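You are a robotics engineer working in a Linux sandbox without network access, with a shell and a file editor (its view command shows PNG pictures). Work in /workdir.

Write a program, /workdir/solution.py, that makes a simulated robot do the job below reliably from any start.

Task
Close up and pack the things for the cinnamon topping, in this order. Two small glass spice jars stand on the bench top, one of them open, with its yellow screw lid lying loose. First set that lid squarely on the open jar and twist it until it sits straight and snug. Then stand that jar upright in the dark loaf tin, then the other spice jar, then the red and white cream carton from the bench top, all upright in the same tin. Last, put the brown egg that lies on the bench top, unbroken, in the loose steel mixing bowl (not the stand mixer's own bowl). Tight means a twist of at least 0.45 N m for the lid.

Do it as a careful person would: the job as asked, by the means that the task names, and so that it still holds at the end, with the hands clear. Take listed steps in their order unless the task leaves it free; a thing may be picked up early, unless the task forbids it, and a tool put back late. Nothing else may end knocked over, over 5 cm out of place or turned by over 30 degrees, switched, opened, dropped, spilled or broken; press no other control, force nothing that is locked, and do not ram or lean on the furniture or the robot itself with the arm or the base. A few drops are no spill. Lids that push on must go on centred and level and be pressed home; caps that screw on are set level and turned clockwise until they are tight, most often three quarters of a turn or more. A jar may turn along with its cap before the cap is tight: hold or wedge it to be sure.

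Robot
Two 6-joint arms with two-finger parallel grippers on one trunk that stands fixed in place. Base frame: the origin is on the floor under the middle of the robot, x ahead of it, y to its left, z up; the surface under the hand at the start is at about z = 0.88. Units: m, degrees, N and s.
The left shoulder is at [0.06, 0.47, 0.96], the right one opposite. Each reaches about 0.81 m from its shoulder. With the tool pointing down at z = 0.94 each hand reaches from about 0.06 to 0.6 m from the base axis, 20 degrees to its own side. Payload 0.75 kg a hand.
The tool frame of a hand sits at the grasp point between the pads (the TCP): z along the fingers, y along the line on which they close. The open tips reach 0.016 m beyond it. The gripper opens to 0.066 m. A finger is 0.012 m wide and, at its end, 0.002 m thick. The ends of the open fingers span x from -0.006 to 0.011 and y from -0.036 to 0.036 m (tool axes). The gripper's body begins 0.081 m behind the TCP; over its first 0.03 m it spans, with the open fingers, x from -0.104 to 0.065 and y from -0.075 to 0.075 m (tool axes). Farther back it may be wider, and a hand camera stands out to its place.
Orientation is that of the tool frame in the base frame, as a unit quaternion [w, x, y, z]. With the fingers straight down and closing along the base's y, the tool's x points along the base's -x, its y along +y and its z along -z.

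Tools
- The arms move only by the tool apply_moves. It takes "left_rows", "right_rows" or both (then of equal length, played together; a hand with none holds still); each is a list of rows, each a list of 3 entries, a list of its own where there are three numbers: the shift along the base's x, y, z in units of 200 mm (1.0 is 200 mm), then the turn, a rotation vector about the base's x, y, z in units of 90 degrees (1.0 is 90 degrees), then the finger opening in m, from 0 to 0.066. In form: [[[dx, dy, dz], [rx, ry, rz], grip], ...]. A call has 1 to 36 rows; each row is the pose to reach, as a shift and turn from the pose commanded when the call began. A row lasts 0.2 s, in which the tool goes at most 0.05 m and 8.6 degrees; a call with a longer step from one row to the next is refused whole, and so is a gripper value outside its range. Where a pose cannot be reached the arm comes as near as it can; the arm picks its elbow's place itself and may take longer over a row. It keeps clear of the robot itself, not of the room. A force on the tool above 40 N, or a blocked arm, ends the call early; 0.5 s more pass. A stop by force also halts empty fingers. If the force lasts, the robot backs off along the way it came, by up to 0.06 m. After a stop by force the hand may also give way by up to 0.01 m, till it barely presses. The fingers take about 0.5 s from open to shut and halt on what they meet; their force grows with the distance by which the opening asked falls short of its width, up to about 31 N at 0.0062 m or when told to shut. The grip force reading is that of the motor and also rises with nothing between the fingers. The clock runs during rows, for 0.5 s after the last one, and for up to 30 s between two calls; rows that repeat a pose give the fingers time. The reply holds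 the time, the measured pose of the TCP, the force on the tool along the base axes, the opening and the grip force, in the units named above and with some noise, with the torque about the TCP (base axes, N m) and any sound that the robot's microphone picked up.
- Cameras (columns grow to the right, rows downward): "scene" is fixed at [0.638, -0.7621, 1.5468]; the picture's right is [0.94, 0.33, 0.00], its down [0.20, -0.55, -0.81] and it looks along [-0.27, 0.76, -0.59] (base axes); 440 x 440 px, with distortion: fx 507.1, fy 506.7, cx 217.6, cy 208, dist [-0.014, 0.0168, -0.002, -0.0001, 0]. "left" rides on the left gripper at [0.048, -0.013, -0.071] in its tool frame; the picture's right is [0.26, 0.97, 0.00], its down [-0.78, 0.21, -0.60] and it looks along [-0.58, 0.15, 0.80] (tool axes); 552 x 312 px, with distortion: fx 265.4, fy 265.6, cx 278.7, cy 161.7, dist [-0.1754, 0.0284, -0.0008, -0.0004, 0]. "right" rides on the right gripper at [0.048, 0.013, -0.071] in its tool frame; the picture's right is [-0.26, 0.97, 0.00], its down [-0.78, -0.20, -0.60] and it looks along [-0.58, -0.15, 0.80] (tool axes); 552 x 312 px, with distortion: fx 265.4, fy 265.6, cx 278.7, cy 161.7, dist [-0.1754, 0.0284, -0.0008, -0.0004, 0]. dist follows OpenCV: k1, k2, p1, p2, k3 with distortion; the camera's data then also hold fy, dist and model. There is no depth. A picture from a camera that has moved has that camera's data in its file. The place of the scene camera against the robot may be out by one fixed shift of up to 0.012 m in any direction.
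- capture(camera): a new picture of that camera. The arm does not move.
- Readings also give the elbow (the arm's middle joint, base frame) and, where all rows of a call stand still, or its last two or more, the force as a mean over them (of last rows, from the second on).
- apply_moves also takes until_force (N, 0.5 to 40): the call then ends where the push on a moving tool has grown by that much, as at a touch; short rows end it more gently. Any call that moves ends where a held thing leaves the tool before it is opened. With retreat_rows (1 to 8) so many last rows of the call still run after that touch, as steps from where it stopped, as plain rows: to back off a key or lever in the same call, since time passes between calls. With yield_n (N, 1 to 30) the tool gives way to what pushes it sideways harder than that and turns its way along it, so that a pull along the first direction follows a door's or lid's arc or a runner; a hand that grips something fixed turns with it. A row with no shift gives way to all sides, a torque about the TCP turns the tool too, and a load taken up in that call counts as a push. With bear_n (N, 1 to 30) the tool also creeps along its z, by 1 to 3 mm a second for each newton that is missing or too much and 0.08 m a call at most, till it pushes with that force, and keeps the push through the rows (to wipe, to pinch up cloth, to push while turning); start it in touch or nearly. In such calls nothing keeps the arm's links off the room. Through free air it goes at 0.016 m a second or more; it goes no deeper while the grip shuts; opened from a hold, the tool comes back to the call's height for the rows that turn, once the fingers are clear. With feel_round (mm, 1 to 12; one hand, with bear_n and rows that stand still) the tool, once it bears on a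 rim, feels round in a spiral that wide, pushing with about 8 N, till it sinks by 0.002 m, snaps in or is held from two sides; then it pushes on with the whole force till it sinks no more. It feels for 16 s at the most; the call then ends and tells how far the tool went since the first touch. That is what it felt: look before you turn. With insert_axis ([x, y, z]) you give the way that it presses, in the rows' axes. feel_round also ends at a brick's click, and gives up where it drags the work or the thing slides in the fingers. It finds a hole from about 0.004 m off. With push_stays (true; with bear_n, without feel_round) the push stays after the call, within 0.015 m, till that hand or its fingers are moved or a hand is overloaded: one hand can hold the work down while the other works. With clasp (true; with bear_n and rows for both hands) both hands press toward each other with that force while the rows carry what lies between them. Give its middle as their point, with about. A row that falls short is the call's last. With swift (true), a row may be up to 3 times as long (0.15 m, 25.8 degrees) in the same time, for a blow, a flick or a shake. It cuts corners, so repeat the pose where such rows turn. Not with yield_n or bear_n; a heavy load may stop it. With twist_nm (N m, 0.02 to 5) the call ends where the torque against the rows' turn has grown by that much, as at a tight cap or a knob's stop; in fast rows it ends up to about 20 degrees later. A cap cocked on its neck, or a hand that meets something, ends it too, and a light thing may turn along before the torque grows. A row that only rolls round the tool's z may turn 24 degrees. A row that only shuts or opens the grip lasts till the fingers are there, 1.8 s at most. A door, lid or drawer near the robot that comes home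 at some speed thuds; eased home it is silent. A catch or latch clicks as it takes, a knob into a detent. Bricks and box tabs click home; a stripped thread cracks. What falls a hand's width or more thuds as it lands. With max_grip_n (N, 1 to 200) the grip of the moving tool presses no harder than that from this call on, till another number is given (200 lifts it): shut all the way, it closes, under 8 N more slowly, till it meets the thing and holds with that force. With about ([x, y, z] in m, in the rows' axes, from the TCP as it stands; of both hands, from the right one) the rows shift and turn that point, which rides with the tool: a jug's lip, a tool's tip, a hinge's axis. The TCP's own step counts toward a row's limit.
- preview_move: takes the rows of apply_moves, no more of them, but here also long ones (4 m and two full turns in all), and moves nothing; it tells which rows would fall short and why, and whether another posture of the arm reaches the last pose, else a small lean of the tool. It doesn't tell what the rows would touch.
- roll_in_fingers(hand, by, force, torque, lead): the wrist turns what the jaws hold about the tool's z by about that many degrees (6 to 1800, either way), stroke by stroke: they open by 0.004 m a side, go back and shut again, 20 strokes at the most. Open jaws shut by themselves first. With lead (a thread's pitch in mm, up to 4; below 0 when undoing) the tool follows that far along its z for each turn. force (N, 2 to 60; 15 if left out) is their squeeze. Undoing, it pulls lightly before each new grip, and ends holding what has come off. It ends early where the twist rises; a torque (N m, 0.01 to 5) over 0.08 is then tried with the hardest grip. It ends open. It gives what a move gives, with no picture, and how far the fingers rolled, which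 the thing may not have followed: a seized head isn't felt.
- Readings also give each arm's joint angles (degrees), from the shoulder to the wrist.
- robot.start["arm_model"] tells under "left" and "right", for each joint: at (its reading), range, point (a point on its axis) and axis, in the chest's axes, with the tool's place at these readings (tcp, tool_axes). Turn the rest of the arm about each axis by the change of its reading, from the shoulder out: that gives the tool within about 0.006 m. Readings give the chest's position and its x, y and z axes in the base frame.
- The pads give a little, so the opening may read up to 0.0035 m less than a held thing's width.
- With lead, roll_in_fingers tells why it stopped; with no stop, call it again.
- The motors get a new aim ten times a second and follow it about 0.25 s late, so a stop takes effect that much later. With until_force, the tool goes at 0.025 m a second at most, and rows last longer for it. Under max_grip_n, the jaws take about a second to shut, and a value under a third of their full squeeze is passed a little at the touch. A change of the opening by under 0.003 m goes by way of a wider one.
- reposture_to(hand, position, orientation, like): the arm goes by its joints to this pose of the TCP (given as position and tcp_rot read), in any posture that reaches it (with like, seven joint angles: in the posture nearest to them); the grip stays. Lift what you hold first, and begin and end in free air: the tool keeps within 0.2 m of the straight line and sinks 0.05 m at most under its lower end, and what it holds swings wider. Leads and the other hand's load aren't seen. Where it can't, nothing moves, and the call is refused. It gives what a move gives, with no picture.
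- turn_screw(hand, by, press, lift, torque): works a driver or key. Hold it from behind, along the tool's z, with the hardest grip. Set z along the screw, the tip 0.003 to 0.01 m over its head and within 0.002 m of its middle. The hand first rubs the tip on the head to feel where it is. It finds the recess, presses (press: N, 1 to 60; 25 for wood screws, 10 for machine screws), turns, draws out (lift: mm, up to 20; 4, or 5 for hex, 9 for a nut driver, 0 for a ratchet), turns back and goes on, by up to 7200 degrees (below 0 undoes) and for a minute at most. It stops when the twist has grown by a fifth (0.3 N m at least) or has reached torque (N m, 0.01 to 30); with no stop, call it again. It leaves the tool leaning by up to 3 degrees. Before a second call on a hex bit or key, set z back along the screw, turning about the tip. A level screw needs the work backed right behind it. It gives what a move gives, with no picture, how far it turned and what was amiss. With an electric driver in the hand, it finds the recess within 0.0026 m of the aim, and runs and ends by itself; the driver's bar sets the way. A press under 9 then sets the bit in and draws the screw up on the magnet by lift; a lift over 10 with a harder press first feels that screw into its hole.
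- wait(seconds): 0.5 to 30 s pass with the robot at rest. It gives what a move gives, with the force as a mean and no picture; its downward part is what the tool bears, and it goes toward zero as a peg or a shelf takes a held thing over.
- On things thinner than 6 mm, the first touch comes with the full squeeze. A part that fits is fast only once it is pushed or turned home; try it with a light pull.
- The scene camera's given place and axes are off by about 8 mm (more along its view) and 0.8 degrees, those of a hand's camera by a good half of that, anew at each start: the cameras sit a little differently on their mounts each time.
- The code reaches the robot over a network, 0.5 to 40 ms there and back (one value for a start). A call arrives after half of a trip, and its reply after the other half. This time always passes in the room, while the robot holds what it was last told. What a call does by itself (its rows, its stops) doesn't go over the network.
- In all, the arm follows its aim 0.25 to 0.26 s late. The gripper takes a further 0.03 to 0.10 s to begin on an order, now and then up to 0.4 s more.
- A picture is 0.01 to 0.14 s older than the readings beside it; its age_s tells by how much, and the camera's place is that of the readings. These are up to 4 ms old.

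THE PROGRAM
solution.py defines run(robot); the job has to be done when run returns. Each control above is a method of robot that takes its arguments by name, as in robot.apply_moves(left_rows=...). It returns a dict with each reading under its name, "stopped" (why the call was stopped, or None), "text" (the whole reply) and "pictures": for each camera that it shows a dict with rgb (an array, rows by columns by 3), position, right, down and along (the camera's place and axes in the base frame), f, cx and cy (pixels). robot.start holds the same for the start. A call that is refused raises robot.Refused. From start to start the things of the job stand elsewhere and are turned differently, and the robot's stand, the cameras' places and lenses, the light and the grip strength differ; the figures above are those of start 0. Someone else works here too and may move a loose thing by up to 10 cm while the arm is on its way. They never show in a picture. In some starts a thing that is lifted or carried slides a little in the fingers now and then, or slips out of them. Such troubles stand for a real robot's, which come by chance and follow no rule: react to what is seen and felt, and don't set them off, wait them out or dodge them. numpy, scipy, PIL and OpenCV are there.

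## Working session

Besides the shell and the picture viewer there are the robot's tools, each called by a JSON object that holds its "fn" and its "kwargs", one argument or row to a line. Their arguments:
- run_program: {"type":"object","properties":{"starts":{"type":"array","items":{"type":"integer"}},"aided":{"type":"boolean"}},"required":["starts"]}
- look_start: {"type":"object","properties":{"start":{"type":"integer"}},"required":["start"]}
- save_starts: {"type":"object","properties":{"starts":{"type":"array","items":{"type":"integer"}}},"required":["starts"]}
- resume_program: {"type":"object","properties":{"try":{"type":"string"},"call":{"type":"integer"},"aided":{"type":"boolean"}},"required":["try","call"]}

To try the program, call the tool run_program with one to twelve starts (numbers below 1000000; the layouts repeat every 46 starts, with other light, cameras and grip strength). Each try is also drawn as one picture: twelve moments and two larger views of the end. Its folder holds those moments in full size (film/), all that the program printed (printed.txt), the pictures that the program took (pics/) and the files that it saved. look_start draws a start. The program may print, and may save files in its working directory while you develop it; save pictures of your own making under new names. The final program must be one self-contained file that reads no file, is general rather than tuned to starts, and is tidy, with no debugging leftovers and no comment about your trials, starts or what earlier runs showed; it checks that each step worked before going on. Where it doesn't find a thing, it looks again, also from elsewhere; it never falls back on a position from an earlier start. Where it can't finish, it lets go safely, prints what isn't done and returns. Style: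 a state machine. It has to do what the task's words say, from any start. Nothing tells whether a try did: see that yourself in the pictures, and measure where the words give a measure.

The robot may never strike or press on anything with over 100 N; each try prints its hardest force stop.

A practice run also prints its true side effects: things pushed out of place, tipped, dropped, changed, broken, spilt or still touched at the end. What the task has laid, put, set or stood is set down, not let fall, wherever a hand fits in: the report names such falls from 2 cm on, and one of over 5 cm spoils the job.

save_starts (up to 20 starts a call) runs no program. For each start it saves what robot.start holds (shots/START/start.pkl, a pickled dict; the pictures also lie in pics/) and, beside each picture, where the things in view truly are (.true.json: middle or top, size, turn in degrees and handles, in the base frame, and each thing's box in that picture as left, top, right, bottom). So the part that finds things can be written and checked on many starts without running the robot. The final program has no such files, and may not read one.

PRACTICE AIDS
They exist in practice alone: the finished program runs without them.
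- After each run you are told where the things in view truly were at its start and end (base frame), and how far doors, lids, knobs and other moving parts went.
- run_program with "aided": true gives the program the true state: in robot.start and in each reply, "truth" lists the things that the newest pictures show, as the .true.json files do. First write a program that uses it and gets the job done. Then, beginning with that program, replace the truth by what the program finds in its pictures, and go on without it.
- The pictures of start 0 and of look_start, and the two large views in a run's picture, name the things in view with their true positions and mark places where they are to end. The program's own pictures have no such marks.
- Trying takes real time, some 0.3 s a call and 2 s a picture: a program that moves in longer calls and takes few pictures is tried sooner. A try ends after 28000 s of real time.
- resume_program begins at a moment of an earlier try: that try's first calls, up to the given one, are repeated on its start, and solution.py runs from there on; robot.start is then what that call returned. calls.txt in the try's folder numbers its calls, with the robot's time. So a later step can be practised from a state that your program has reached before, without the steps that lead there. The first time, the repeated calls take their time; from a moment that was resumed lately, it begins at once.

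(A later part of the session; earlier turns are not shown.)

```bash
cd /workdir; cat src/p1_base.py src/p2_calib.py src/p3_shapes.py
```

```text
"""Cap the open spice jar, pack both jars and the cream carton in the loaf tin, put the egg in the bowl.

The program first calibrates both arms from their own cameras, then finds the things by fitting their
known shapes to the pictures, and works through the job as a state machine in which every state
checks its result. All poses are true poses in the base frame unless they are called "read".
"""
import collections
import contextlib
import copy
import itertools

import cv2
import numpy as np
from scipy.spatial.transform import Rotation

HANDS = ("left", "right")
UP = np.array([0.0, 0.0, 1.0])
BENCH = 0.88
OPEN = 0.066
TABLE = 81


# ---------------------------------------------------------------------------------------------
# Geometry: a pose is a 4 x 4 matrix, and many helpers also take stacks of them
# ---------------------------------------------------------------------------------------------

def turn(vector):
    return cv2.Rodrigues(np.asarray(vector, float))[0]


def turn_vector(matrix):
    return Rotation.from_matrix(matrix).as_rotvec()


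def make_pose(position, axes=np.eye(3)):
    pose = np.zeros(np.broadcast_shapes(np.shape(position)[:-1], np.shape(axes)[:-2]) + (4, 4))
    pose[..., :3, :3], pose[..., :3, 3], pose[..., 3, 3] = axes, position, 1.0
    return pose


def nearest_rotation(matrix):
    u, _, vt = np.linalg.svd(matrix)
    return u @ vt


def tool_axes(heading, lean, roll=0.0):
    """Fingers leaning from straight down toward a heading, the hand camera on the trailing side."""
    return Rotation.from_euler("ZYZ", [heading, 180.0 - lean, roll], degrees=True).as_matrix()


def apply(pose, points):
    return np.asarray(points) @ pose[:3, :3].T + pose[:3, 3]


def shifted(pose, shift):
    return make_pose(pose[..., :3, 3] + shift, pose[..., :3, :3])


def backed(tool, distance):
    return shifted(tool, -distance * tool[..., :3, 2])


def yawed(degrees):
    return turn(UP * np.radians(degrees))


def difference(goal, pose):
    """The shift and the turn, along and about the base axes, that lead from pose to goal."""
    return goal[:3, 3] - pose[:3, 3], turn_vector(goal[:3, :3] @ pose[:3, :3].T)


def between(start, end, step, step_degrees):
    """Evenly spaced poses after start, up to and with end."""
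    shift, rotation = difference(end, start)
    count = int(np.ceil(max(norm(shift) / step, np.degrees(norm(rotation)) / step_degrees, 1e-6)))
    return [make_pose(start[:3, 3] + shift * k / count, turn(rotation * k / count) @ start[:3, :3])
            for k in range(1, count + 1)]


def norm(vectors):
    return np.linalg.norm(vectors, axis=-1)


def unit(vectors):
    return vectors / np.maximum(norm(vectors), 1e-12)[..., None]


def bearing(vector):
    return np.degrees(np.arctan2(vector[1], vector[0]))


def toward(heading):
    return np.array([np.cos(np.radians(heading)), np.sin(np.radians(heading)), 0.0])


def wrapped(degrees, period=360.0):
    return (degrees + period / 2) % period - period / 2


def ring(radius, height, count=36):
    angles = np.arange(count) * 2 * np.pi / count
    return np.stack([radius * np.cos(angles), radius * np.sin(angles), np.full(count, height)], 1)


# ---------------------------------------------------------------------------------------------
# The model of an arm and of its camera
# ---------------------------------------------------------------------------------------------

def read_tool(readings, name):
    w, x, y, z = readings[name + "_tcp_rot"]
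    return make_pose(readings[name + "_position"], Rotation.from_quat([x, y, z, w]).as_matrix())


def read_camera(picture):
    axes = np.stack([picture["right"], picture["down"], picture["along"]], 1)
    return make_pose(picture["position"], nearest_rotation(axes))


class Arm:
    """Kinematics of one arm, with the errors of its joint readings and of its camera's mount."""

    JOINTS = [0, 1, 3, 4, 5, 6]
    SLACK = 0.003
    ERROR_SPREAD = np.r_[np.radians([0.35, 0.35, 0.35, 1.8, 1.8, 2.5]), [0.003] * 3, np.radians([0.35] * 3)]

    def __init__(self, name, start):
        model, chest = start["arm_model"][name], np.array(start["chest position"])
        self.name = name
        self.zero = np.radians(model["at"])[self.JOINTS]
        self.limits = np.radians(model["range"])[self.JOINTS] + np.radians([3.0, -3.0])
        self.points = np.array(model["point"])[self.JOINTS] + chest
        self.axes = unit(np.array(model["axis"])[self.JOINTS])
        self.tool = make_pose(model["tcp"] + chest, nearest_rotation(np.array(model["tool_axes"]).T))
        self.tool, self.axes, self.points = self.chain(np.zeros(6))
        self.zero = np.zeros(6)
        self.shoulder = self.points[1]
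        self.mount = np.linalg.inv(read_tool(start, name)) @ read_camera(start["pictures"][name])
        self.errors = np.zeros(12)

    def chain(self, angles):
        """The tool's pose, and the axis and a point of each joint."""
        pose, axes, points = np.eye(4), [], []
        for axis, point, angle in zip(self.axes, self.points, angles - self.zero):
            axes.append(pose[:3, :3] @ axis)
            points.append(apply(pose, point))
            rotation = turn(axis * angle)
            pose = pose @ make_pose(point - rotation @ point, rotation)
        return pose @ self.tool, np.array(axes), np.array(points)

    def forward(self, angles):
        return self.chain(angles)[0]

    def postures(self, goals):
        """Joint angles for poses, with the elbow up, and how much further the arm could stretch there."""
        upper, lower = self.points[2] - self.shoulder, self.points[4] - self.points[2]
        axes = goals[..., :3, :3] @ self.tool[:3, :3].T
        wrist = goals[..., :3, 3] + axes @ (self.points[4] - self.tool[:3, 3]) - self.shoulder
        a, b = norm(upper), norm(lower)
        c = np.clip(norm(wrist), 0.1, a + b - 1e-9)
        heading, rise = np.arctan2(wrist[..., 1], wrist[..., 0]), np.arcsin(unit(wrist)[..., 2])
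        pitch = np.arctan2(upper[2], upper[0]) - rise - np.arccos((a * a + c * c - b * b) / (2 * a * c))
        forearm = np.arctan2(lower[2], lower[0]) - rise + np.arccos((b * b + c * c - a * a) / (2 * b * c))
        rest = Rotation.from_euler("YZ", -np.stack([forearm, heading], -1)).as_matrix() @ axes
        roll, bend = np.arctan2(rest[..., 1, 2], rest[..., 0, 2]), np.arccos(np.clip(rest[..., 2, 2], -1, 1))
        spin = np.arctan2(rest[..., 1, 0] - rest[..., 0, 1], rest[..., 0, 0] + rest[..., 1, 1]) - roll
        angles = np.stack([heading, pitch, forearm - pitch, roll, bend, wrapped(spin, 2 * np.pi)], -1)
        return angles * np.sign(self.axes.sum(1)), a + b - norm(wrist)

    def inverse(self, goal, near, strict=True):
        """The joint angles for a pose that are nearest to the given ones; None if it is out of reach."""
        angles, spare = self.postures(goal)
        flipped = angles * [1, 1, 1, 1, -1, 1] + [0, 0, 0, np.pi, 0, np.pi]
        angles = near + min((wrapped(option - near, 2 * np.pi) for option in (angles, flipped)), key=norm)
        return angles if not strict or (spare > self.SLACK and self.leeway(angles) > 0) else None

    def leeway(self, angles):
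        """How near the joints come to their limits."""
        return np.minimum(angles - self.limits[:, 0], self.limits[:, 1] - angles).min(-1)

    def correction(self, read_angles):
        """What turns a pose that is read at these joint angles into the true one."""
        return self.forward(read_angles + self.errors[:6]) @ np.linalg.inv(self.forward(read_angles))

    def mount_error(self):
        return make_pose(self.errors[6:9], turn(self.errors[9:]))


def ramp(values, low, high):
    return np.clip((values - low) / (high - low), 0.0, 1.0)


def colour_maps(rgb):
    """How well each pixel fits each colour. The tint is about zero for grey things in warm light."""
    red, green, blue = np.log(rgb + 8).transpose(2, 0, 1)
    tint, light = red - green - 0.29 * (green - blue) - 0.08, rgb[..., 0]
    clipped = 0.22 * ramp(light, 225, 252) * ramp(rgb[..., 1], 220, 195)
    return {"yellow": ramp(tint, -0.08, -0.18) * ramp(green - blue, 0.3, 0.55) * ramp(light, 50, 100),
            "brown": ramp(tint + clipped, 0.04, 0.16) * ramp(tint, 0.75, 0.55) * ramp(light, 80, 140),
            "red": ramp(tint, 0.4, 0.7) * ramp(light, 25, 50)}


class View:
    """A picture of a hand camera, with the camera's true pose."""

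    def __init__(self, picture, arm, read_angles, opening):
        self.arm, self.read_angles, self.opening = arm, read_angles, opening
        self.rgb = np.asarray(picture["rgb"])
        self.lens = np.array([[picture["f"], 0, picture["cx"]],
                              [0, picture.get("fy", picture["f"]), picture["cy"]], [0, 0, 1]])
        self.distortion = np.asarray(picture.get("dist", np.zeros(5)), float)
        self.read_pose = read_camera(picture)
        self.update()
        smooth = cv2.GaussianBlur(self.rgb.astype(np.float32), (0, 0), 0.7)
        self.channels = smooth @ np.float32([[0.4, 1.5, 0.0], [0.45, -1.5, 0.8], [0.15, 0.0, -0.8]])
        self.colours = colour_maps(smooth)
        self.fingers, self.other_hand = self.finger_mask(4), []

    def update(self):
        seat = self.arm.correction(self.read_angles) @ self.read_pose
        self.pose = seat @ self.arm.mount_error()
        self.position = self.pose[:3, 3]
        self.tool = seat @ np.linalg.inv(self.arm.mount)

    def project(self, points):
        """Pixels of points; those behind or far beside the camera land outside the picture."""
        local = (np.asarray(points) - self.position) @ self.pose[:3, :3]
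        flat = local[..., :2] / np.maximum(local[..., 2:], 1e-4)
        flat = flat * np.minimum(1.0, 2.5 / np.maximum(norm(flat), 1e-9))[..., None]
        x, y = flat[..., 0], flat[..., 1]
        k1, k2, p1, p2, k3 = self.distortion
        r2 = x * x + y * y
        radial = 1 + r2 * (k1 + r2 * (k2 + r2 * k3))
        u = x * radial + 2 * p1 * x * y + p2 * (r2 + 2 * x * x)
        v = y * radial + p1 * (r2 + 2 * y * y) + 2 * p2 * x * y
        return np.stack([u, v], -1) * np.diag(self.lens)[:2] + self.lens[:2, 2]

    def local_rays(self, pixels):
        flat = cv2.undistortPointsIter(np.asarray(pixels, float).reshape(-1, 1, 2), self.lens, self.distortion,
                                       None, None, (cv2.TERM_CRITERIA_COUNT, 40, 0)).reshape(-1, 2)
        return unit(np.c_[flat, np.ones(len(flat))])

    def at_height(self, pixels, height):
        """Where the rays through these pixels cross a level plane."""
        rays = self.local_rays(pixels) @ self.pose[:3, :3].T
        return self.position + rays * ((height - self.position[2]) / np.minimum(rays[:, 2], -1e-3))[:, None]

    def outline(self, points, margin=0):
        """Mask of what the convex body with these points covers."""
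        mask = np.zeros(self.rgb.shape[:2], np.uint8)
        hull = cv2.convexHull(np.round(self.project(points)).astype(np.int32))
        cv2.fillConvexPoly(mask, hull, 1)
        if margin:
            cv2.polylines(mask, [hull], True, 1, 2 * margin)
        return mask > 0

    def finger_mask(self, margin):
        gap = self.opening / 2 + 0.0015
        return np.any([self.outline(apply(self.tool, (block + [0, gap, 0]) * [1, side, 1]), margin)
                       for side in (-1, 1) for block in FINGER_BLOCKS], 0)

    def shows(self, pixels, blocked):
        """Which of the pixels lie in the picture and are not blocked."""
        spots = np.clip(np.round(pixels).astype(int), 2, np.array(blocked.shape[::-1]) - 3)
        return (norm(spots - pixels) < 1) & ~blocked[spots[..., 1], spots[..., 0]]

    def may_show(self, thing):
        return self.shows(self.project(apply(thing.pose, thing.shape.points)), self.fingers).mean() > 0.15

    def hidden(self, thing, others):
        """Mask of the fingers, and of the other hand and the other things where they stand before a thing."""
        mask = self.fingers.copy()
        for points in self.other_hand:
            if norm(points.mean(0) - self.position) < norm(thing.middle() - self.position) - 0.02:
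                mask |= self.outline(points, 8)
        for other in filter(self.may_show, others):
            points = apply(other.pose, other.shape.points)
            if other.holds(thing):
                mask |= self.outline(points) & ~self.outline(apply(other.pose, other.shape.parts[1].points))
            elif thing.holds(other) or norm(other.middle() - self.position) < norm(thing.middle() - self.position):
                mask |= self.outline(points, 2) & (thing.pose[2, 3] < points[:, 2].max() - 0.015)
        return mask


def finger_block(*sections):
    """Points of a piece of a finger, between sections of (z, lowest x, highest x, thickness)."""
    return np.array([[x, y, z] for z, x_low, x_high, thickness in np.linspace(*sections, 5)
                     for x in (x_low, x_high) for y in (0.0, thickness)])


FINGER_BLOCKS = [finger_block((0.016, -0.006, 0.006, 0.002), (-0.045, -0.019, 0.026, 0.020)),
                 finger_block((-0.045, -0.019, 0.026, 0.020), (-0.085, -0.030, 0.026, 0.035))]


# ---------------------------------------------------------------------------------------------
# Self-calibration: rays to the same spot in two pictures have to meet
# ---------------------------------------------------------------------------------------------

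def find_features(view):
    grey = (255 * (cv2.cvtColor(view.rgb, cv2.COLOR_RGB2GRAY) / 255.0) ** 0.6).astype(np.uint8)
    sift = cv2.SIFT_create(900, contrastThreshold=0.02, enable_precise_upscale=True)
    spots, marks = sift.detectAndCompute(grey, (~view.finger_mask(16)).astype(np.uint8))
    if len(spots) < 2:
        return np.zeros((0, 3)), np.zeros((0, 128), np.float32)
    return view.local_rays([spot.pt for spot in spots]), np.sqrt(marks / marks.sum(1, keepdims=True))


def ray_gaps(origin_a, rays_a, origin_b, rays_b):
    """By what angle each pair of rays fails to meet."""
    base = unit(origin_b - origin_a)
    normal_a, normal_b = np.cross(base, rays_a), np.cross(base, rays_b)
    return (normal_a * rays_b).sum(-1) / np.sqrt((normal_a ** 2).sum(-1) + (normal_b ** 2).sum(-1) + 1e-4)


def match_features(views, features, gate):
    """Pairs of like spots whose rays meet within the gate: both views' numbers and both rays."""
    found = [(np.zeros(0, int), np.zeros(0, int), np.zeros((0, 3)), np.zeros((0, 3)))]
    for i, j in itertools.combinations(range(len(views)), 2):
        (local_a, marks_a), (local_b, marks_b) = features[i], features[j]
        base = views[j].position - views[i].position
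        if min(len(local_a), len(local_b)) < 2 or norm(base) < 0.02:
            continue
        rays_a, rays_b = local_a @ views[i].pose[:3, :3].T, local_b @ views[j].pose[:3, :3].T
        normals = np.cross(unit(base), rays_a)
        possible = (np.abs(normals @ rays_b.T) < gate * norm(normals)[:, None]) & (rays_a @ rays_b.T > 0.6)
        distance = np.where(possible, 2 - 2 * marks_a @ marks_b.T, 4.0)
        best = distance.argmin(1)
        first, second = np.partition(distance, 1, axis=1)[:, :2].T
        good = (first < 0.55 * second) & (first < 0.16) & (distance.argmin(0)[best] == np.arange(len(best)))
        if good.sum() >= 5:
            found.append((np.full(good.sum(), i), np.full(good.sum(), j), local_a[good], local_b[best[good]]))
    return [np.concatenate(part) for part in zip(*found)]


def calibrate(arms, views):
    """Fit the arms' errors to the views. Returns how many pairs of spots agree with the fit."""
    features = [find_features(view) for view in views]
    spread = np.concatenate([arm.ERROR_SPREAD for arm in arms])
    pixel = 1 / views[0].lens[0, 0]

    def gaps(errors):
        for arm, part in zip(arms, np.split(errors, len(arms))):
            arm.errors = part
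        for view in views:
            view.update()
        poses = np.array([view.pose for view in views])
        rays_a = np.einsum("nij,nj->ni", poses[index_a, :3, :3], local_a)
        rays_b = np.einsum("nij,nj->ni", poses[index_b, :3, :3], local_b)
        return ray_gaps(poses[index_a, :3, 3], rays_a, poses[index_b, :3, 3], rays_b) / pixel

    errors = np.concatenate([arm.errors for arm in arms])
    for gate, scales in ((0.16, (16, 8, 5, 3, 2, 1.2, 0.8, 0.6)), (0.02, (0.8, 0.6, 0.5, 0.4, 0.4, 0.4))):
        index_a, index_b, local_a, local_b = match_features(views, features, gate)
        for scale in scales:
            misses = gaps(errors)
            slopes = np.stack([gaps(errors + 1e-3 * step) - misses for step in np.diag(spread)], 1) / 1e-3
            weights = 1 / (1 + (misses / scale) ** 2) / (2 * scale) ** 2
            normal = slopes.T @ (slopes * weights[:, None]) + np.eye(len(errors))
            errors = errors - spread * np.linalg.solve(normal, slopes.T @ (misses * weights) + errors / spread)
        misses = gaps(errors)
    for view in views:
        view.fingers = view.finger_mask(4)
    return int((np.abs(misses) < 0.7).sum())


# ---------------------------------------------------------------------------------------------
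# The shapes of the things, each standing on the origin of its own frame
# ---------------------------------------------------------------------------------------------

def lathe(profile, half_x=0.0, half_y=0.0):
    """Points of a body: a profile of (radius, height) swept round a rectangle, or round a point."""
    rings = [ring(radius, height, 32) @ turn(UP * np.pi / 32).T for radius, height in profile]
    return np.concatenate([points + np.sign(points) * [half_x, half_y, 0.0] for points in rings])


class Part:
    """A convex piece whose outline shows between two heights, or a rim that shows all round."""

    def __init__(self, points, colour=None, heights=(-1.0, 1.0), rim=False):
        self.points, self.colour, self.heights, self.rim = points, colour, heights, rim


class Shape:
    """What a thing looks like (parts), a spot to find it by (mark: colour, height, radius), the score that
    its outline may get by chance, and the room it takes: a profile round a rectangle with these half
    sides, solid or a thin wall."""

    def __init__(self, parts, profile, half=(0.0, 0.0), hollow=False, mark=None, symmetry=0, chance=0.41):
        self.parts, self.profile, self.half = parts, np.array(profile), np.array(half)
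        self.hollow, self.mark, self.symmetry, self.chance = hollow, mark, symmetry, chance
        self.points = np.concatenate([part.points for part in parts])
        self.height = self.points[:, 2].max()
        self.middle = UP * self.height / 2
        levels = np.linspace(0.0, self.height, int(self.height / 0.016) + 2)
        radii = np.interp(levels, self.profile[:, 1], self.profile[:, 0])
        skin = lathe(zip(radii, levels), *half)[::2]
        self.skin = np.c_[skin, np.zeros(len(skin))]

    def rests(self):
        """The ways in which the thing may come to rest: as it should, or, if it is tall, with its top along x."""
        lying = make_pose([-self.height / 2, 0.0, self.points[:, 0].max()], turn([0.0, np.pi / 2, 0.0]))
        return [np.eye(4), lying] if self.height > 0.08 and not self.hollow else [np.eye(4)]

    def distance(self, points):
        """From points, given in the thing's own frame, to its surface; below zero inside it."""
        beyond = np.abs(points[..., :2]) - self.half
        radius = norm(np.maximum(beyond, 0.0)) + np.minimum(beyond.max(-1), 0.0)
        if not self.hollow:
            beyond = np.stack([radius - self.profile[:, 0].max(),
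                               np.abs(points[..., 2] - self.height / 2) - self.height / 2], -1)
            return norm(np.maximum(beyond, 0.0)) + np.minimum(beyond.max(-1), 0.0)
        offsets = np.stack([radius, points[..., 2]], -1)[..., None, :] - self.profile[:-1]
        sides = np.diff(self.profile, axis=0)
        along = np.clip((offsets * sides).sum(-1) / (sides ** 2).sum(-1), 0.0, 1.0)
        return norm(offsets - along[..., None] * sides).min(-1) - 0.002


def lid_part(height):
    return Part(lathe([(0.0192, height), (0.0192, height + 0.017), (0.0182, height + 0.018)]), "yellow")


def egg_points():
    """The egg lies along x with its pointed end a little down."""
    angles = np.linspace(0.1, np.pi - 0.1, 13)
    standing = lathe(zip(0.021 * np.sin(angles) * (1 - 0.15 * np.cos(angles)), 0.0285 * np.cos(angles)))
    return standing[:, [2, 0, 1]] @ turn([0.0, 0.14, 0.0]).T + 0.0195 * UP


JAR_BODY = Part(lathe([(0.014, 0.0), (0.0217, 0.008), (0.0217, 0.074)]), heights=(-1.0, 0.072))
JAR_NECK = Part(lathe([(0.0165, 0.082), (0.0165, 0.0995)]), heights=(0.084, 1.0))
TIN_CORE = (0.106, 0.046)
TIN_PROFILE = [(-0.046, 0.002), (-0.001, 0.002), (0.013, 0.068), (0.018, 0.068)]
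BOWL_PROFILE = [(0.0, 0.002), (0.038, 0.002), (0.059, 0.019), (0.076, 0.044), (0.086, 0.072), (0.09, 0.093), (0.094, 0.093)]

LID = Shape([lid_part(0.0)], [(0.0195, 0.0)], mark=("yellow", 0.012, 0.018), chance=0.28)
OPEN_JAR = Shape([JAR_BODY, JAR_NECK], [(0.0215, 0.0)], mark=("brown", 0.063, 0.018))
LIDDED_JAR = Shape([JAR_BODY, lid_part(0.088)], [(0.0215, 0.0)], mark=("yellow", 0.1, 0.018))
JAR = Shape([JAR_BODY, lid_part(0.085)], [(0.0215, 0.0)], mark=("yellow", 0.097, 0.018))
CARTON = Shape([Part(lathe([(0.001, 0.0), (0.001, 0.1225)], 0.0257, 0.0257)),
                Part(lathe([(0.013, 0.1265), (0.013, 0.136)]), "yellow")],
               [(0.0015, 0.0)], (0.027, 0.027), mark=("red", 0.12, 0.03), symmetry=90)
EGG = Shape([Part(egg_points(), "brown")], [(0.0215, 0.0)], (0.007, 0.0), mark=("brown", 0.02, 0.02),
            symmetry=360, chance=0.28)
TIN = Shape([Part(lathe([(0.0195, 0.067)], *TIN_CORE), rim=True), Part(lathe([(0.0115, 0.069)], *TIN_CORE), rim=True),
             Part(lathe([(0.001, 0.0), (0.0195, 0.067)], *TIN_CORE), heights=(-1.0, 0.06))],
            TIN_PROFILE, TIN_CORE, hollow=True, symmetry=180, chance=0.53)
BOWL = Shape([Part(lathe([(0.096, 0.094)]), rim=True), Part(lathe([(0.0885, 0.0905)]), rim=True),
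              Part(lathe(BOWL_PROFILE[1:-1]), heights=(-1.0, 0.085))], BOWL_PROFILE, hollow=True)


class Thing:
    def __init__(self, shape, pose, score=0.0):
        self.shape, self.pose, self.score = shape, pose, score

    def middle(self):
        return apply(self.pose, self.shape.middle)

    def foot(self):
        return apply(self.pose, self.shape.points)[:, 2].min()

    def distance(self, points):
        return self.shape.distance((points - self.pose[:3, 3]) @ self.pose[:3, :3])

    def upright(self):
        return self.pose[2, 2] > 0.95

    def holds(self, other):
        """Whether this is a vessel with the other thing in it."""
        x, y, z = np.abs((other.middle() - self.pose[:3, 3]) @ self.pose[:3, :3])
        beyond = norm(np.maximum([x, y] - self.shape.half, 0.0))
        return self.shape.hollow and beyond < 0.7 * self.shape.profile[-1, 0] and z < other.shape.height / 2 + 0.04
```

```bash
cd /workdir; cat src/p4_vision.py src/p5_hand.py
```

```text
# ---------------------------------------------------------------------------------------------
# Fitting a shape to the edges in pictures
# ---------------------------------------------------------------------------------------------

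def sample(image, pixels):
    pixels = pixels.astype(np.float32)
    return cv2.remap(image, pixels[..., 0], pixels[..., 1], cv2.INTER_LINEAR, borderMode=cv2.BORDER_REPLICATE)


def contour(view, thing, blocked):
    """For each part, points of its outline that the view shows: (part, points, pixels, inward normals)."""
    eye, found = (view.position - thing.pose[:3, 3]) @ thing.pose[:3, :3], []
    for part in sorted(thing.shape.parts, key=lambda part: norm(part.points.mean(0) - eye)):
        local = (apply(thing.pose, part.points) - view.position) @ view.pose[:3, :3]
        if local[:, 2].min() < 0.01:
            continue
        flat = (local[:, :2] / local[:, 2:]).astype(np.float32)
        order = cv2.convexHull(flat, returnPoints=False)[:, 0]
        order = np.r_[order, order[0]]
        run = np.r_[0.0, np.cumsum(norm(np.diff(flat[order], axis=0)))]
        marks = np.linspace(0.0, run[-1], int(np.clip(run[-1] * view.lens[0, 0] / 4, 12, 72)), endpoint=False)
        own = np.stack([np.stack([np.interp((marks + shift) % run[-1], run, axis) for axis in part.points[order].T], 1)
                        for shift in (-0.004, 0.0, 0.004)])
        points = apply(thing.pose, own)
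        before, pixels, after = view.project(points)
        normals = unit(after - before) @ np.array([[0.0, 1.0], [-1.0, 0.0]])
        shown = (own[1, :, 2] > part.heights[0]) & (own[1, :, 2] < part.heights[1]) & view.shows(pixels, blocked)
        if shown.sum() >= 4:
            found.append((part, points[1, shown], pixels[shown], normals[shown]))
        if not thing.shape.hollow:
            blocked = blocked | view.outline(points[1], 2)
    return found


def edge_profiles(view, colour, pixels, normals, offsets):
    """How clearly an edge crosses each normal at each of the evenly spaced offsets, from 0 to 1."""
    lines = pixels[:, None] + offsets[:, None] * normals[:, None]
    aside = 1.2 * normals[:, None, ::-1] * [1, -1]
    one, other = sample(view.channels, lines + aside), sample(view.channels, lines - aside)
    level = (one[..., 0] + other[..., 0]) / 2 + 25
    across = norm(np.gradient(one + other, offsets, axis=1)) / 2
    strength = across ** 2 / (across ** 2 + 3 * (norm(one - other) / 2.4) ** 2 + (0.035 * level) ** 2)
    peaks = (across >= np.roll(across, 1, 1)) & (across > np.roll(across, -1, 1))
    peaks[:, [0, -1]] = False
    if colour:
        inside, outside = (sample(view.colours[colour], lines + side * normals[:, None]) for side in (2.5, -2.5))
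        strength *= (0.35 + 0.65 * inside) * (1 - 0.8 * outside)
    return (strength * peaks).astype(np.float32)


def twisted(pose, centre, twist):
    rotation = turn(twist[3:])
    return make_pose(centre + twist[:3] + rotation @ (pose[:3, 3] - centre), rotation @ pose[:3, :3])


def edge_tables(thing, views, masks, moves):
    """For every outline point: its view, how many table cells it shifts with each move, and its table
    of edges near that point, each edge smeared as wide as the search is coarse."""
    rows, cells = [], np.linspace(-1.0, 1.0, TABLE)
    for number, (view, blocked) in enumerate(zip(views, masks)):
        for part, points, pixels, normals in contour(view, thing, blocked):
            shifts = moves[:, None, :3] + np.cross(moves[:, None, 3:], points - thing.middle())
            slopes = ((view.project(points + 0.01 * shifts) - pixels) * normals).sum(-1).T / 0.01
            blur = np.hypot(0.7, 0.0006 * view.lens[0, 0] / norm(thing.middle() - view.position))
            reach = np.abs(slopes).sum(1).max() + 4 * blur
            offsets = np.linspace(-reach, reach, 2 * int(max(reach / 0.7, TABLE // 4)) + 1)
            edges = edge_profiles(view, part.colour, pixels, normals, offsets)
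            smear = np.exp(-0.5 * ((cells[:, None] * reach - offsets) / max(blur, reach / 14)) ** 2)
            table = np.cbrt(edges ** 3 @ (smear.T ** 3).astype(np.float32))
            rows.append((np.full(len(points), number), slopes * (TABLE // 2) / reach, np.minimum(table, 1.0)))
    return [np.concatenate(column) for column in zip(*rows)]


def fit(thing, views, moves, others=(), rounds=(1.0, 0.3, 0.08)):
    """The thing moved to where its outline lies best on edges, within the given twists either way.
    Its score is the share of the outline that has edges; it is low where little of it is in view."""
    views = sorted((view for view in views if view.may_show(thing)),
                   key=lambda view: norm(view.position - thing.middle()))[:8]
    masks = [view.hidden(thing, others) for view in views]
    thing, random = Thing(thing.shape, thing.pose), np.random.default_rng(0)
    for scale in rounds:
        tables = edge_tables(thing, views, masks, moves * scale)
        if not tables:
            return Thing(thing.shape, thing.pose)
        _, slopes, table = tables
        best, starts = np.zeros(len(moves)), np.arange(len(table)) * TABLE + TABLE // 2 + 0.5
        for spread in (1.0, 0.35, 0.12):
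            trials = np.clip(best + spread * random.uniform(-1, 1, (50 * len(moves) + 50, len(moves))), -1, 1)
            trials[0] = best
            sums = table.ravel()[(starts + trials @ slopes.T).astype(int)].sum(1)
            best = trials[np.argmax(sums - 0.5 * (trials ** 2).sum(1))]
        thing.pose = twisted(thing.pose, thing.middle(), best @ moves * scale)
        thing.score = sums.max() / (len(table) + 12)
    return thing


def bench_moves(shift, degrees=0.0, rise=0.0):
    """The twists by which a thing on the bench may be off."""
    moves = np.diag([shift, shift, rise, 0.0, 0.0, np.radians(degrees)])
    return moves[moves.any(1)]


# ---------------------------------------------------------------------------------------------
# Finding things: the pictures are laid over each other as plans of the bench
# ---------------------------------------------------------------------------------------------

class Plan:
    """A grid over a part of the bench, with rows along x and columns along y."""

    CELL = 0.003

    def __init__(self, views, bench, centre=(0.52, 0.0), half=(0.36, 0.62)):
        self.views, self.bench = views, bench
        spans = [np.arange(middle - reach, middle + reach, self.CELL) for middle, reach in zip(centre, half)]
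        self.cells = np.stack(np.meshgrid(*spans, [bench], indexing="ij"), -1)[:, :, 0].astype(np.float32)

    def mean(self, height, measure):
        """The mean over the views of a measure, taken from the view and the pixels of the cells."""
        total, count = np.zeros(self.cells.shape[:2], np.float32), 0.5
        for view in self.views:
            pixels = view.project(self.cells + height * UP)
            weight = view.shows(pixels, view.fingers) / (1 + (norm(self.cells - view.position) / 0.5) ** 4)
            total, count = total + weight * measure(view, pixels), count + weight
        return total / count

    def spots(self, colour, height, radius):
        """How much more of the colour lies within the radius than round it."""
        def contrast(view, pixels):
            share = sample(view.colours[colour], pixels)
            inner, outer = (cv2.GaussianBlur(share, (0, 0), size * radius / self.CELL) for size in (0.5, 1.3))
            return inner - outer
        return self.mean(height, contrast)

    def edges(self, height):
        """Edges as complex numbers with twice the angle of their normals."""
        def edge(view, pixels):
            level = np.log(sample(view.channels[..., 0], pixels) + 25)
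            slope = cv2.Sobel(level, cv2.CV_32F, 0, 1) + 1j * cv2.Sobel(level, cv2.CV_32F, 1, 0)
            return slope ** 2 / (np.abs(slope) ** 2 + 0.5)
        return self.mean(height, edge)

    def rim_match(self, edges, rim):
        """How well the edges run along a closed line of points, laid about each cell."""
        ends = np.roll(rim, 1, 0)
        half = int(norm(rim[:, :2]).max() / self.CELL) + 3
        pattern = np.zeros((2 * half + 1, 2 * half + 1, 2), np.float32)
        for one, other in zip(rim[:, :2], ends[:, :2]):
            angle = 2 * np.arctan2(*(other - one)[::-1]) + np.pi
            line = [tuple(np.round(point[::-1] / self.CELL + half).astype(int).tolist()) for point in (one, other)]
            cv2.line(pattern, *line, (np.cos(angle), np.sin(angle)), 2)
        pattern /= norm(pattern).sum()
        return sum(cv2.filter2D(part.astype(np.float32), -1, pattern[..., k], borderType=cv2.BORDER_CONSTANT)
                   for k, part in enumerate((edges.real, edges.imag)))

    def peaks(self, votes, count):
        highest = np.argwhere((votes > 0.02) & (votes >= cv2.dilate(votes, np.ones((11, 11)))))
        return sorted(map(tuple, highest), key=lambda cell: -votes[cell])[:count]

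    def guesses(self, shape, rest, count):
        """Likely poses of a shape that rests in the given way, in groups that differ only by their turn."""
        if shape.hollow:
            rim = (shape.parts[0].points + shape.parts[1].points) / 2
            edges, turns = self.edges(rim[0, 2]), [yawed(yaw) for yaw in range(0, shape.symmetry + 1, 4)]
            votes = np.array([self.rim_match(edges, rim @ axes.T) for axes in turns])
            return [[make_pose(self.cells[cell], turns[votes[:, cell[0], cell[1]].argmax()])]
                    for cell in self.peaks(votes.max(0), count)]
        colour, height, radius = shape.mark
        mark = apply(rest, height * UP)
        period = shape.symmetry if abs(rest[2, 2]) > 0.9 else 360
        turns = [yawed(yaw) for yaw in range(0, max(period, 1), 30)]
        return [[make_pose(self.cells[cell] - axes @ (mark * [1, 1, 0]), axes) @ rest for axes in turns]
                for cell in self.peaks(self.spots(colour, mark[2], radius), count)]

    def find(self, shape, others, rest=np.eye(4), rise=0.0, count=4):
        """The best fit of the shape that stands clear of the other things, or None."""
        fits = []
        for group in self.guesses(shape, rest, count):
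            degrees = 18.0 if len(group) > 1 else 6.0 if shape.symmetry else 0.0
            rough = fit(Thing(shape, group[0]), self.views, bench_moves(0.016), others, (1.0,))
            starts = [Thing(shape, shifted(pose, rough.pose[:3, 3] - group[0][:3, 3])) for pose in group]
            thing = max((fit(start, self.views, bench_moves(0.01, degrees), others, (1.0, 0.4)) for start in starts),
                        key=lambda thing: thing.score)
            thing = fit(thing, self.views, bench_moves(0.006, degrees / 2, rise), others)
            if not any(other.distance(thing.middle()) < 0.008 for other in others if not other.shape.hollow):
                fits.append(thing)
        return max(fits, key=lambda thing: thing.score, default=None)

    def front_edge(self):
        """The x of the bench's front edge: the first long line across the plan."""
        lines = np.clip(self.edges(-0.002).real, 0.0, None).mean(1)
        places = self.cells[:, 0, 0]
        return places[np.argmax(lines * (places > 0.21) * (places < 0.45))] - 0.01


# ---------------------------------------------------------------------------------------------
# Moving a hand
# ---------------------------------------------------------------------------------------------

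# To raise an arm, the elbow goes a little with the shoulder: their friction, if opposed, reads as a large force.
RISE = np.array([0.0, -1.0, -0.05, 0.0, 0.0, 0.0])


class Setback(Exception):
    """A step did not work as planned."""


class Hand:
    """One arm. Its soft joints sag under their own weight and stick within a dead band of their
    command, so every command leads the wanted angles by just that much."""

    COMPLIANCE = np.radians([0.0, 3.3, 1.55, 0.0, 0.0, 0.0])
    FRICTION = np.radians([0.14, 0.42, 0.2, 0.1, 0.15, 0.12])

    def __init__(self, robot, name, readings):
        self.robot, self.name, self.readings = robot, name, readings
        self.arm = Arm(name, robot.start)
        self.grip, self.load, self.grasp, self.aloft = OPEN, None, None, False
        self.aim = self.read_angles() - self.give(self.read_angles())[0]

    def read_angles(self):
        return np.radians(self.readings[self.name + "_joint angles"])[Arm.JOINTS]

    def angles(self):
        return self.arm.inverse(self.pose(), self.read_angles(), strict=False)

    def pose(self):
        return self.arm.correction(self.read_angles()) @ read_tool(self.readings, self.name)

    def width(self):
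        return self.readings[self.name + "_width"]

    def look(self):
        picture = self.robot.capture(camera=self.name)["pictures"][self.name]
        return View(picture, self.arm, self.read_angles(), self.width())

    def give(self, angles):
        """The sag and the dead band of each joint."""
        tool, axes, points = self.arm.chain(angles)
        weight_centre = 0.21 * points[2] + 0.36 * points[4] + 0.43 * apply(tool, [0.0, 0.0, -0.1])
        sag = self.COMPLIANCE * (axes * np.cross(UP, weight_centre - points)).sum(1)
        return sag, self.FRICTION + 0.52 * np.abs(sag)

    def play(self, aims, **options):
        """Command these joint angles one after another. Returns why the hand stopped, if it did."""
        poses = [self.arm.forward(self.aim)]
        for aim in aims:
            poses += between(poses[-1], self.arm.forward(aim), 0.045, 8.0)
        for first in range(0, len(poses) - 1, 36):
            steps = [difference(pose, poses[first]) for pose in poses[first + 1:first + 37]]
            rows = [[list(shift / 0.2), list(rotation / (np.pi / 2)), self.grip] for shift, rotation in steps]
            self.readings.update(self.robot.apply_moves(**{self.name + "_rows": rows}, **options))
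            if self.readings["stopped"]:
                self.aim = self.read_angles()
                return self.readings["stopped"]
        self.aim = aims[-1]
        return None

    def follow(self, path, free=True, **options):
        """Run along a path of true joint angles that begins at the present ones."""
        path = path - self.arm.errors[:6]
        sag, band = self.give(path[0])
        lead, aims = np.clip((self.aim - path[0] + sag) / band, -1, 1), []
        for before, angles in zip(path, path[1:]):
            sag, band = self.give(angles)
            lead = np.clip(lead + (angles - before) / np.radians(0.05), -1, 1)
            aims.append(angles - sag + band * lead)
        stop = self.play(aims + aims[-1:] * 2, **options)
        if free and not stop:
            self.aim = self.aim + self.angles() - self.arm.errors[:6] - path[-1]
        return stop

    def relax(self):
        """Take the command back to where the arm stands, so that it pushes on nothing."""
        angles = self.angles() - self.arm.errors[:6]
        self.play([angles - self.give(angles)[0]])

    def joint_path(self, goals, step=0.03, step_degrees=6.0, start=None):
        """Joint angles along straight lines through the goals; None if the arm cannot follow them."""
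        path = [self.angles() if start is None else start]
        pose = self.arm.forward(path[0])
        for goal in goals:
            for pose in between(pose, goal, step, step_degrees):
                angles = self.arm.inverse(pose, path[-1])
                if angles is None or np.abs(angles - path[-1])[3:].max() > 0.7:
                    return None
                path.append(angles)

    def move(self, *goals, step=0.03, step_degrees=6.0, **options):
        path = self.joint_path(goals, step, step_degrees)
        if path is None:
            raise Setback(f"the {self.name} arm cannot reach a pose")
        self.run(path, **options)

    def run(self, path, **options):
        if self.follow(path, **options):
            raise Setback(f"the {self.name} arm was stopped: {self.readings['stopped']}")

    def dip(self, level, **options):
        """Bring the tool to a level by an arc about the shoulder, which works even at full stretch."""
        angles, arm = self.angles(), self.pose()[:3, 3] - self.arm.shoulder
        rise = level - self.pose()[2, 3]
        self.run(np.linspace(angles, angles + rise / norm(arm[:2]) * RISE, int(abs(rise) / 0.012) + 3), **options)

    def settle(self, goal, tolerance, tries=2):
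        """Correct the pose until it is within the tolerance."""
        for _ in range(tries):
            shift, rotation = difference(goal, self.pose())
            if norm(shift) < tolerance and norm(rotation) < 10 * tolerance:
                break
            self.move(goal)

    def approach(self, goal, way, tolerance):
        """Go along a way to a pose, the last bit by itself, and settle there. Returns whether the way was free."""
        def still_to_go():
            return difference(goal, self.pose())[0] @ way

        if still_to_go() > 0.025:
            self.move(shifted(goal, -0.012 * way), step=0.012)
        for limit in (0.025, 0.008, 0.006, 0.006):
            if still_to_go() > limit:
                return False
            self.settle(goal, tolerance, 1)
        return True

    def set_grip(self, opening, **options):
        self.grip = opening
        return self.play([self.aim] * 2, **options)
```

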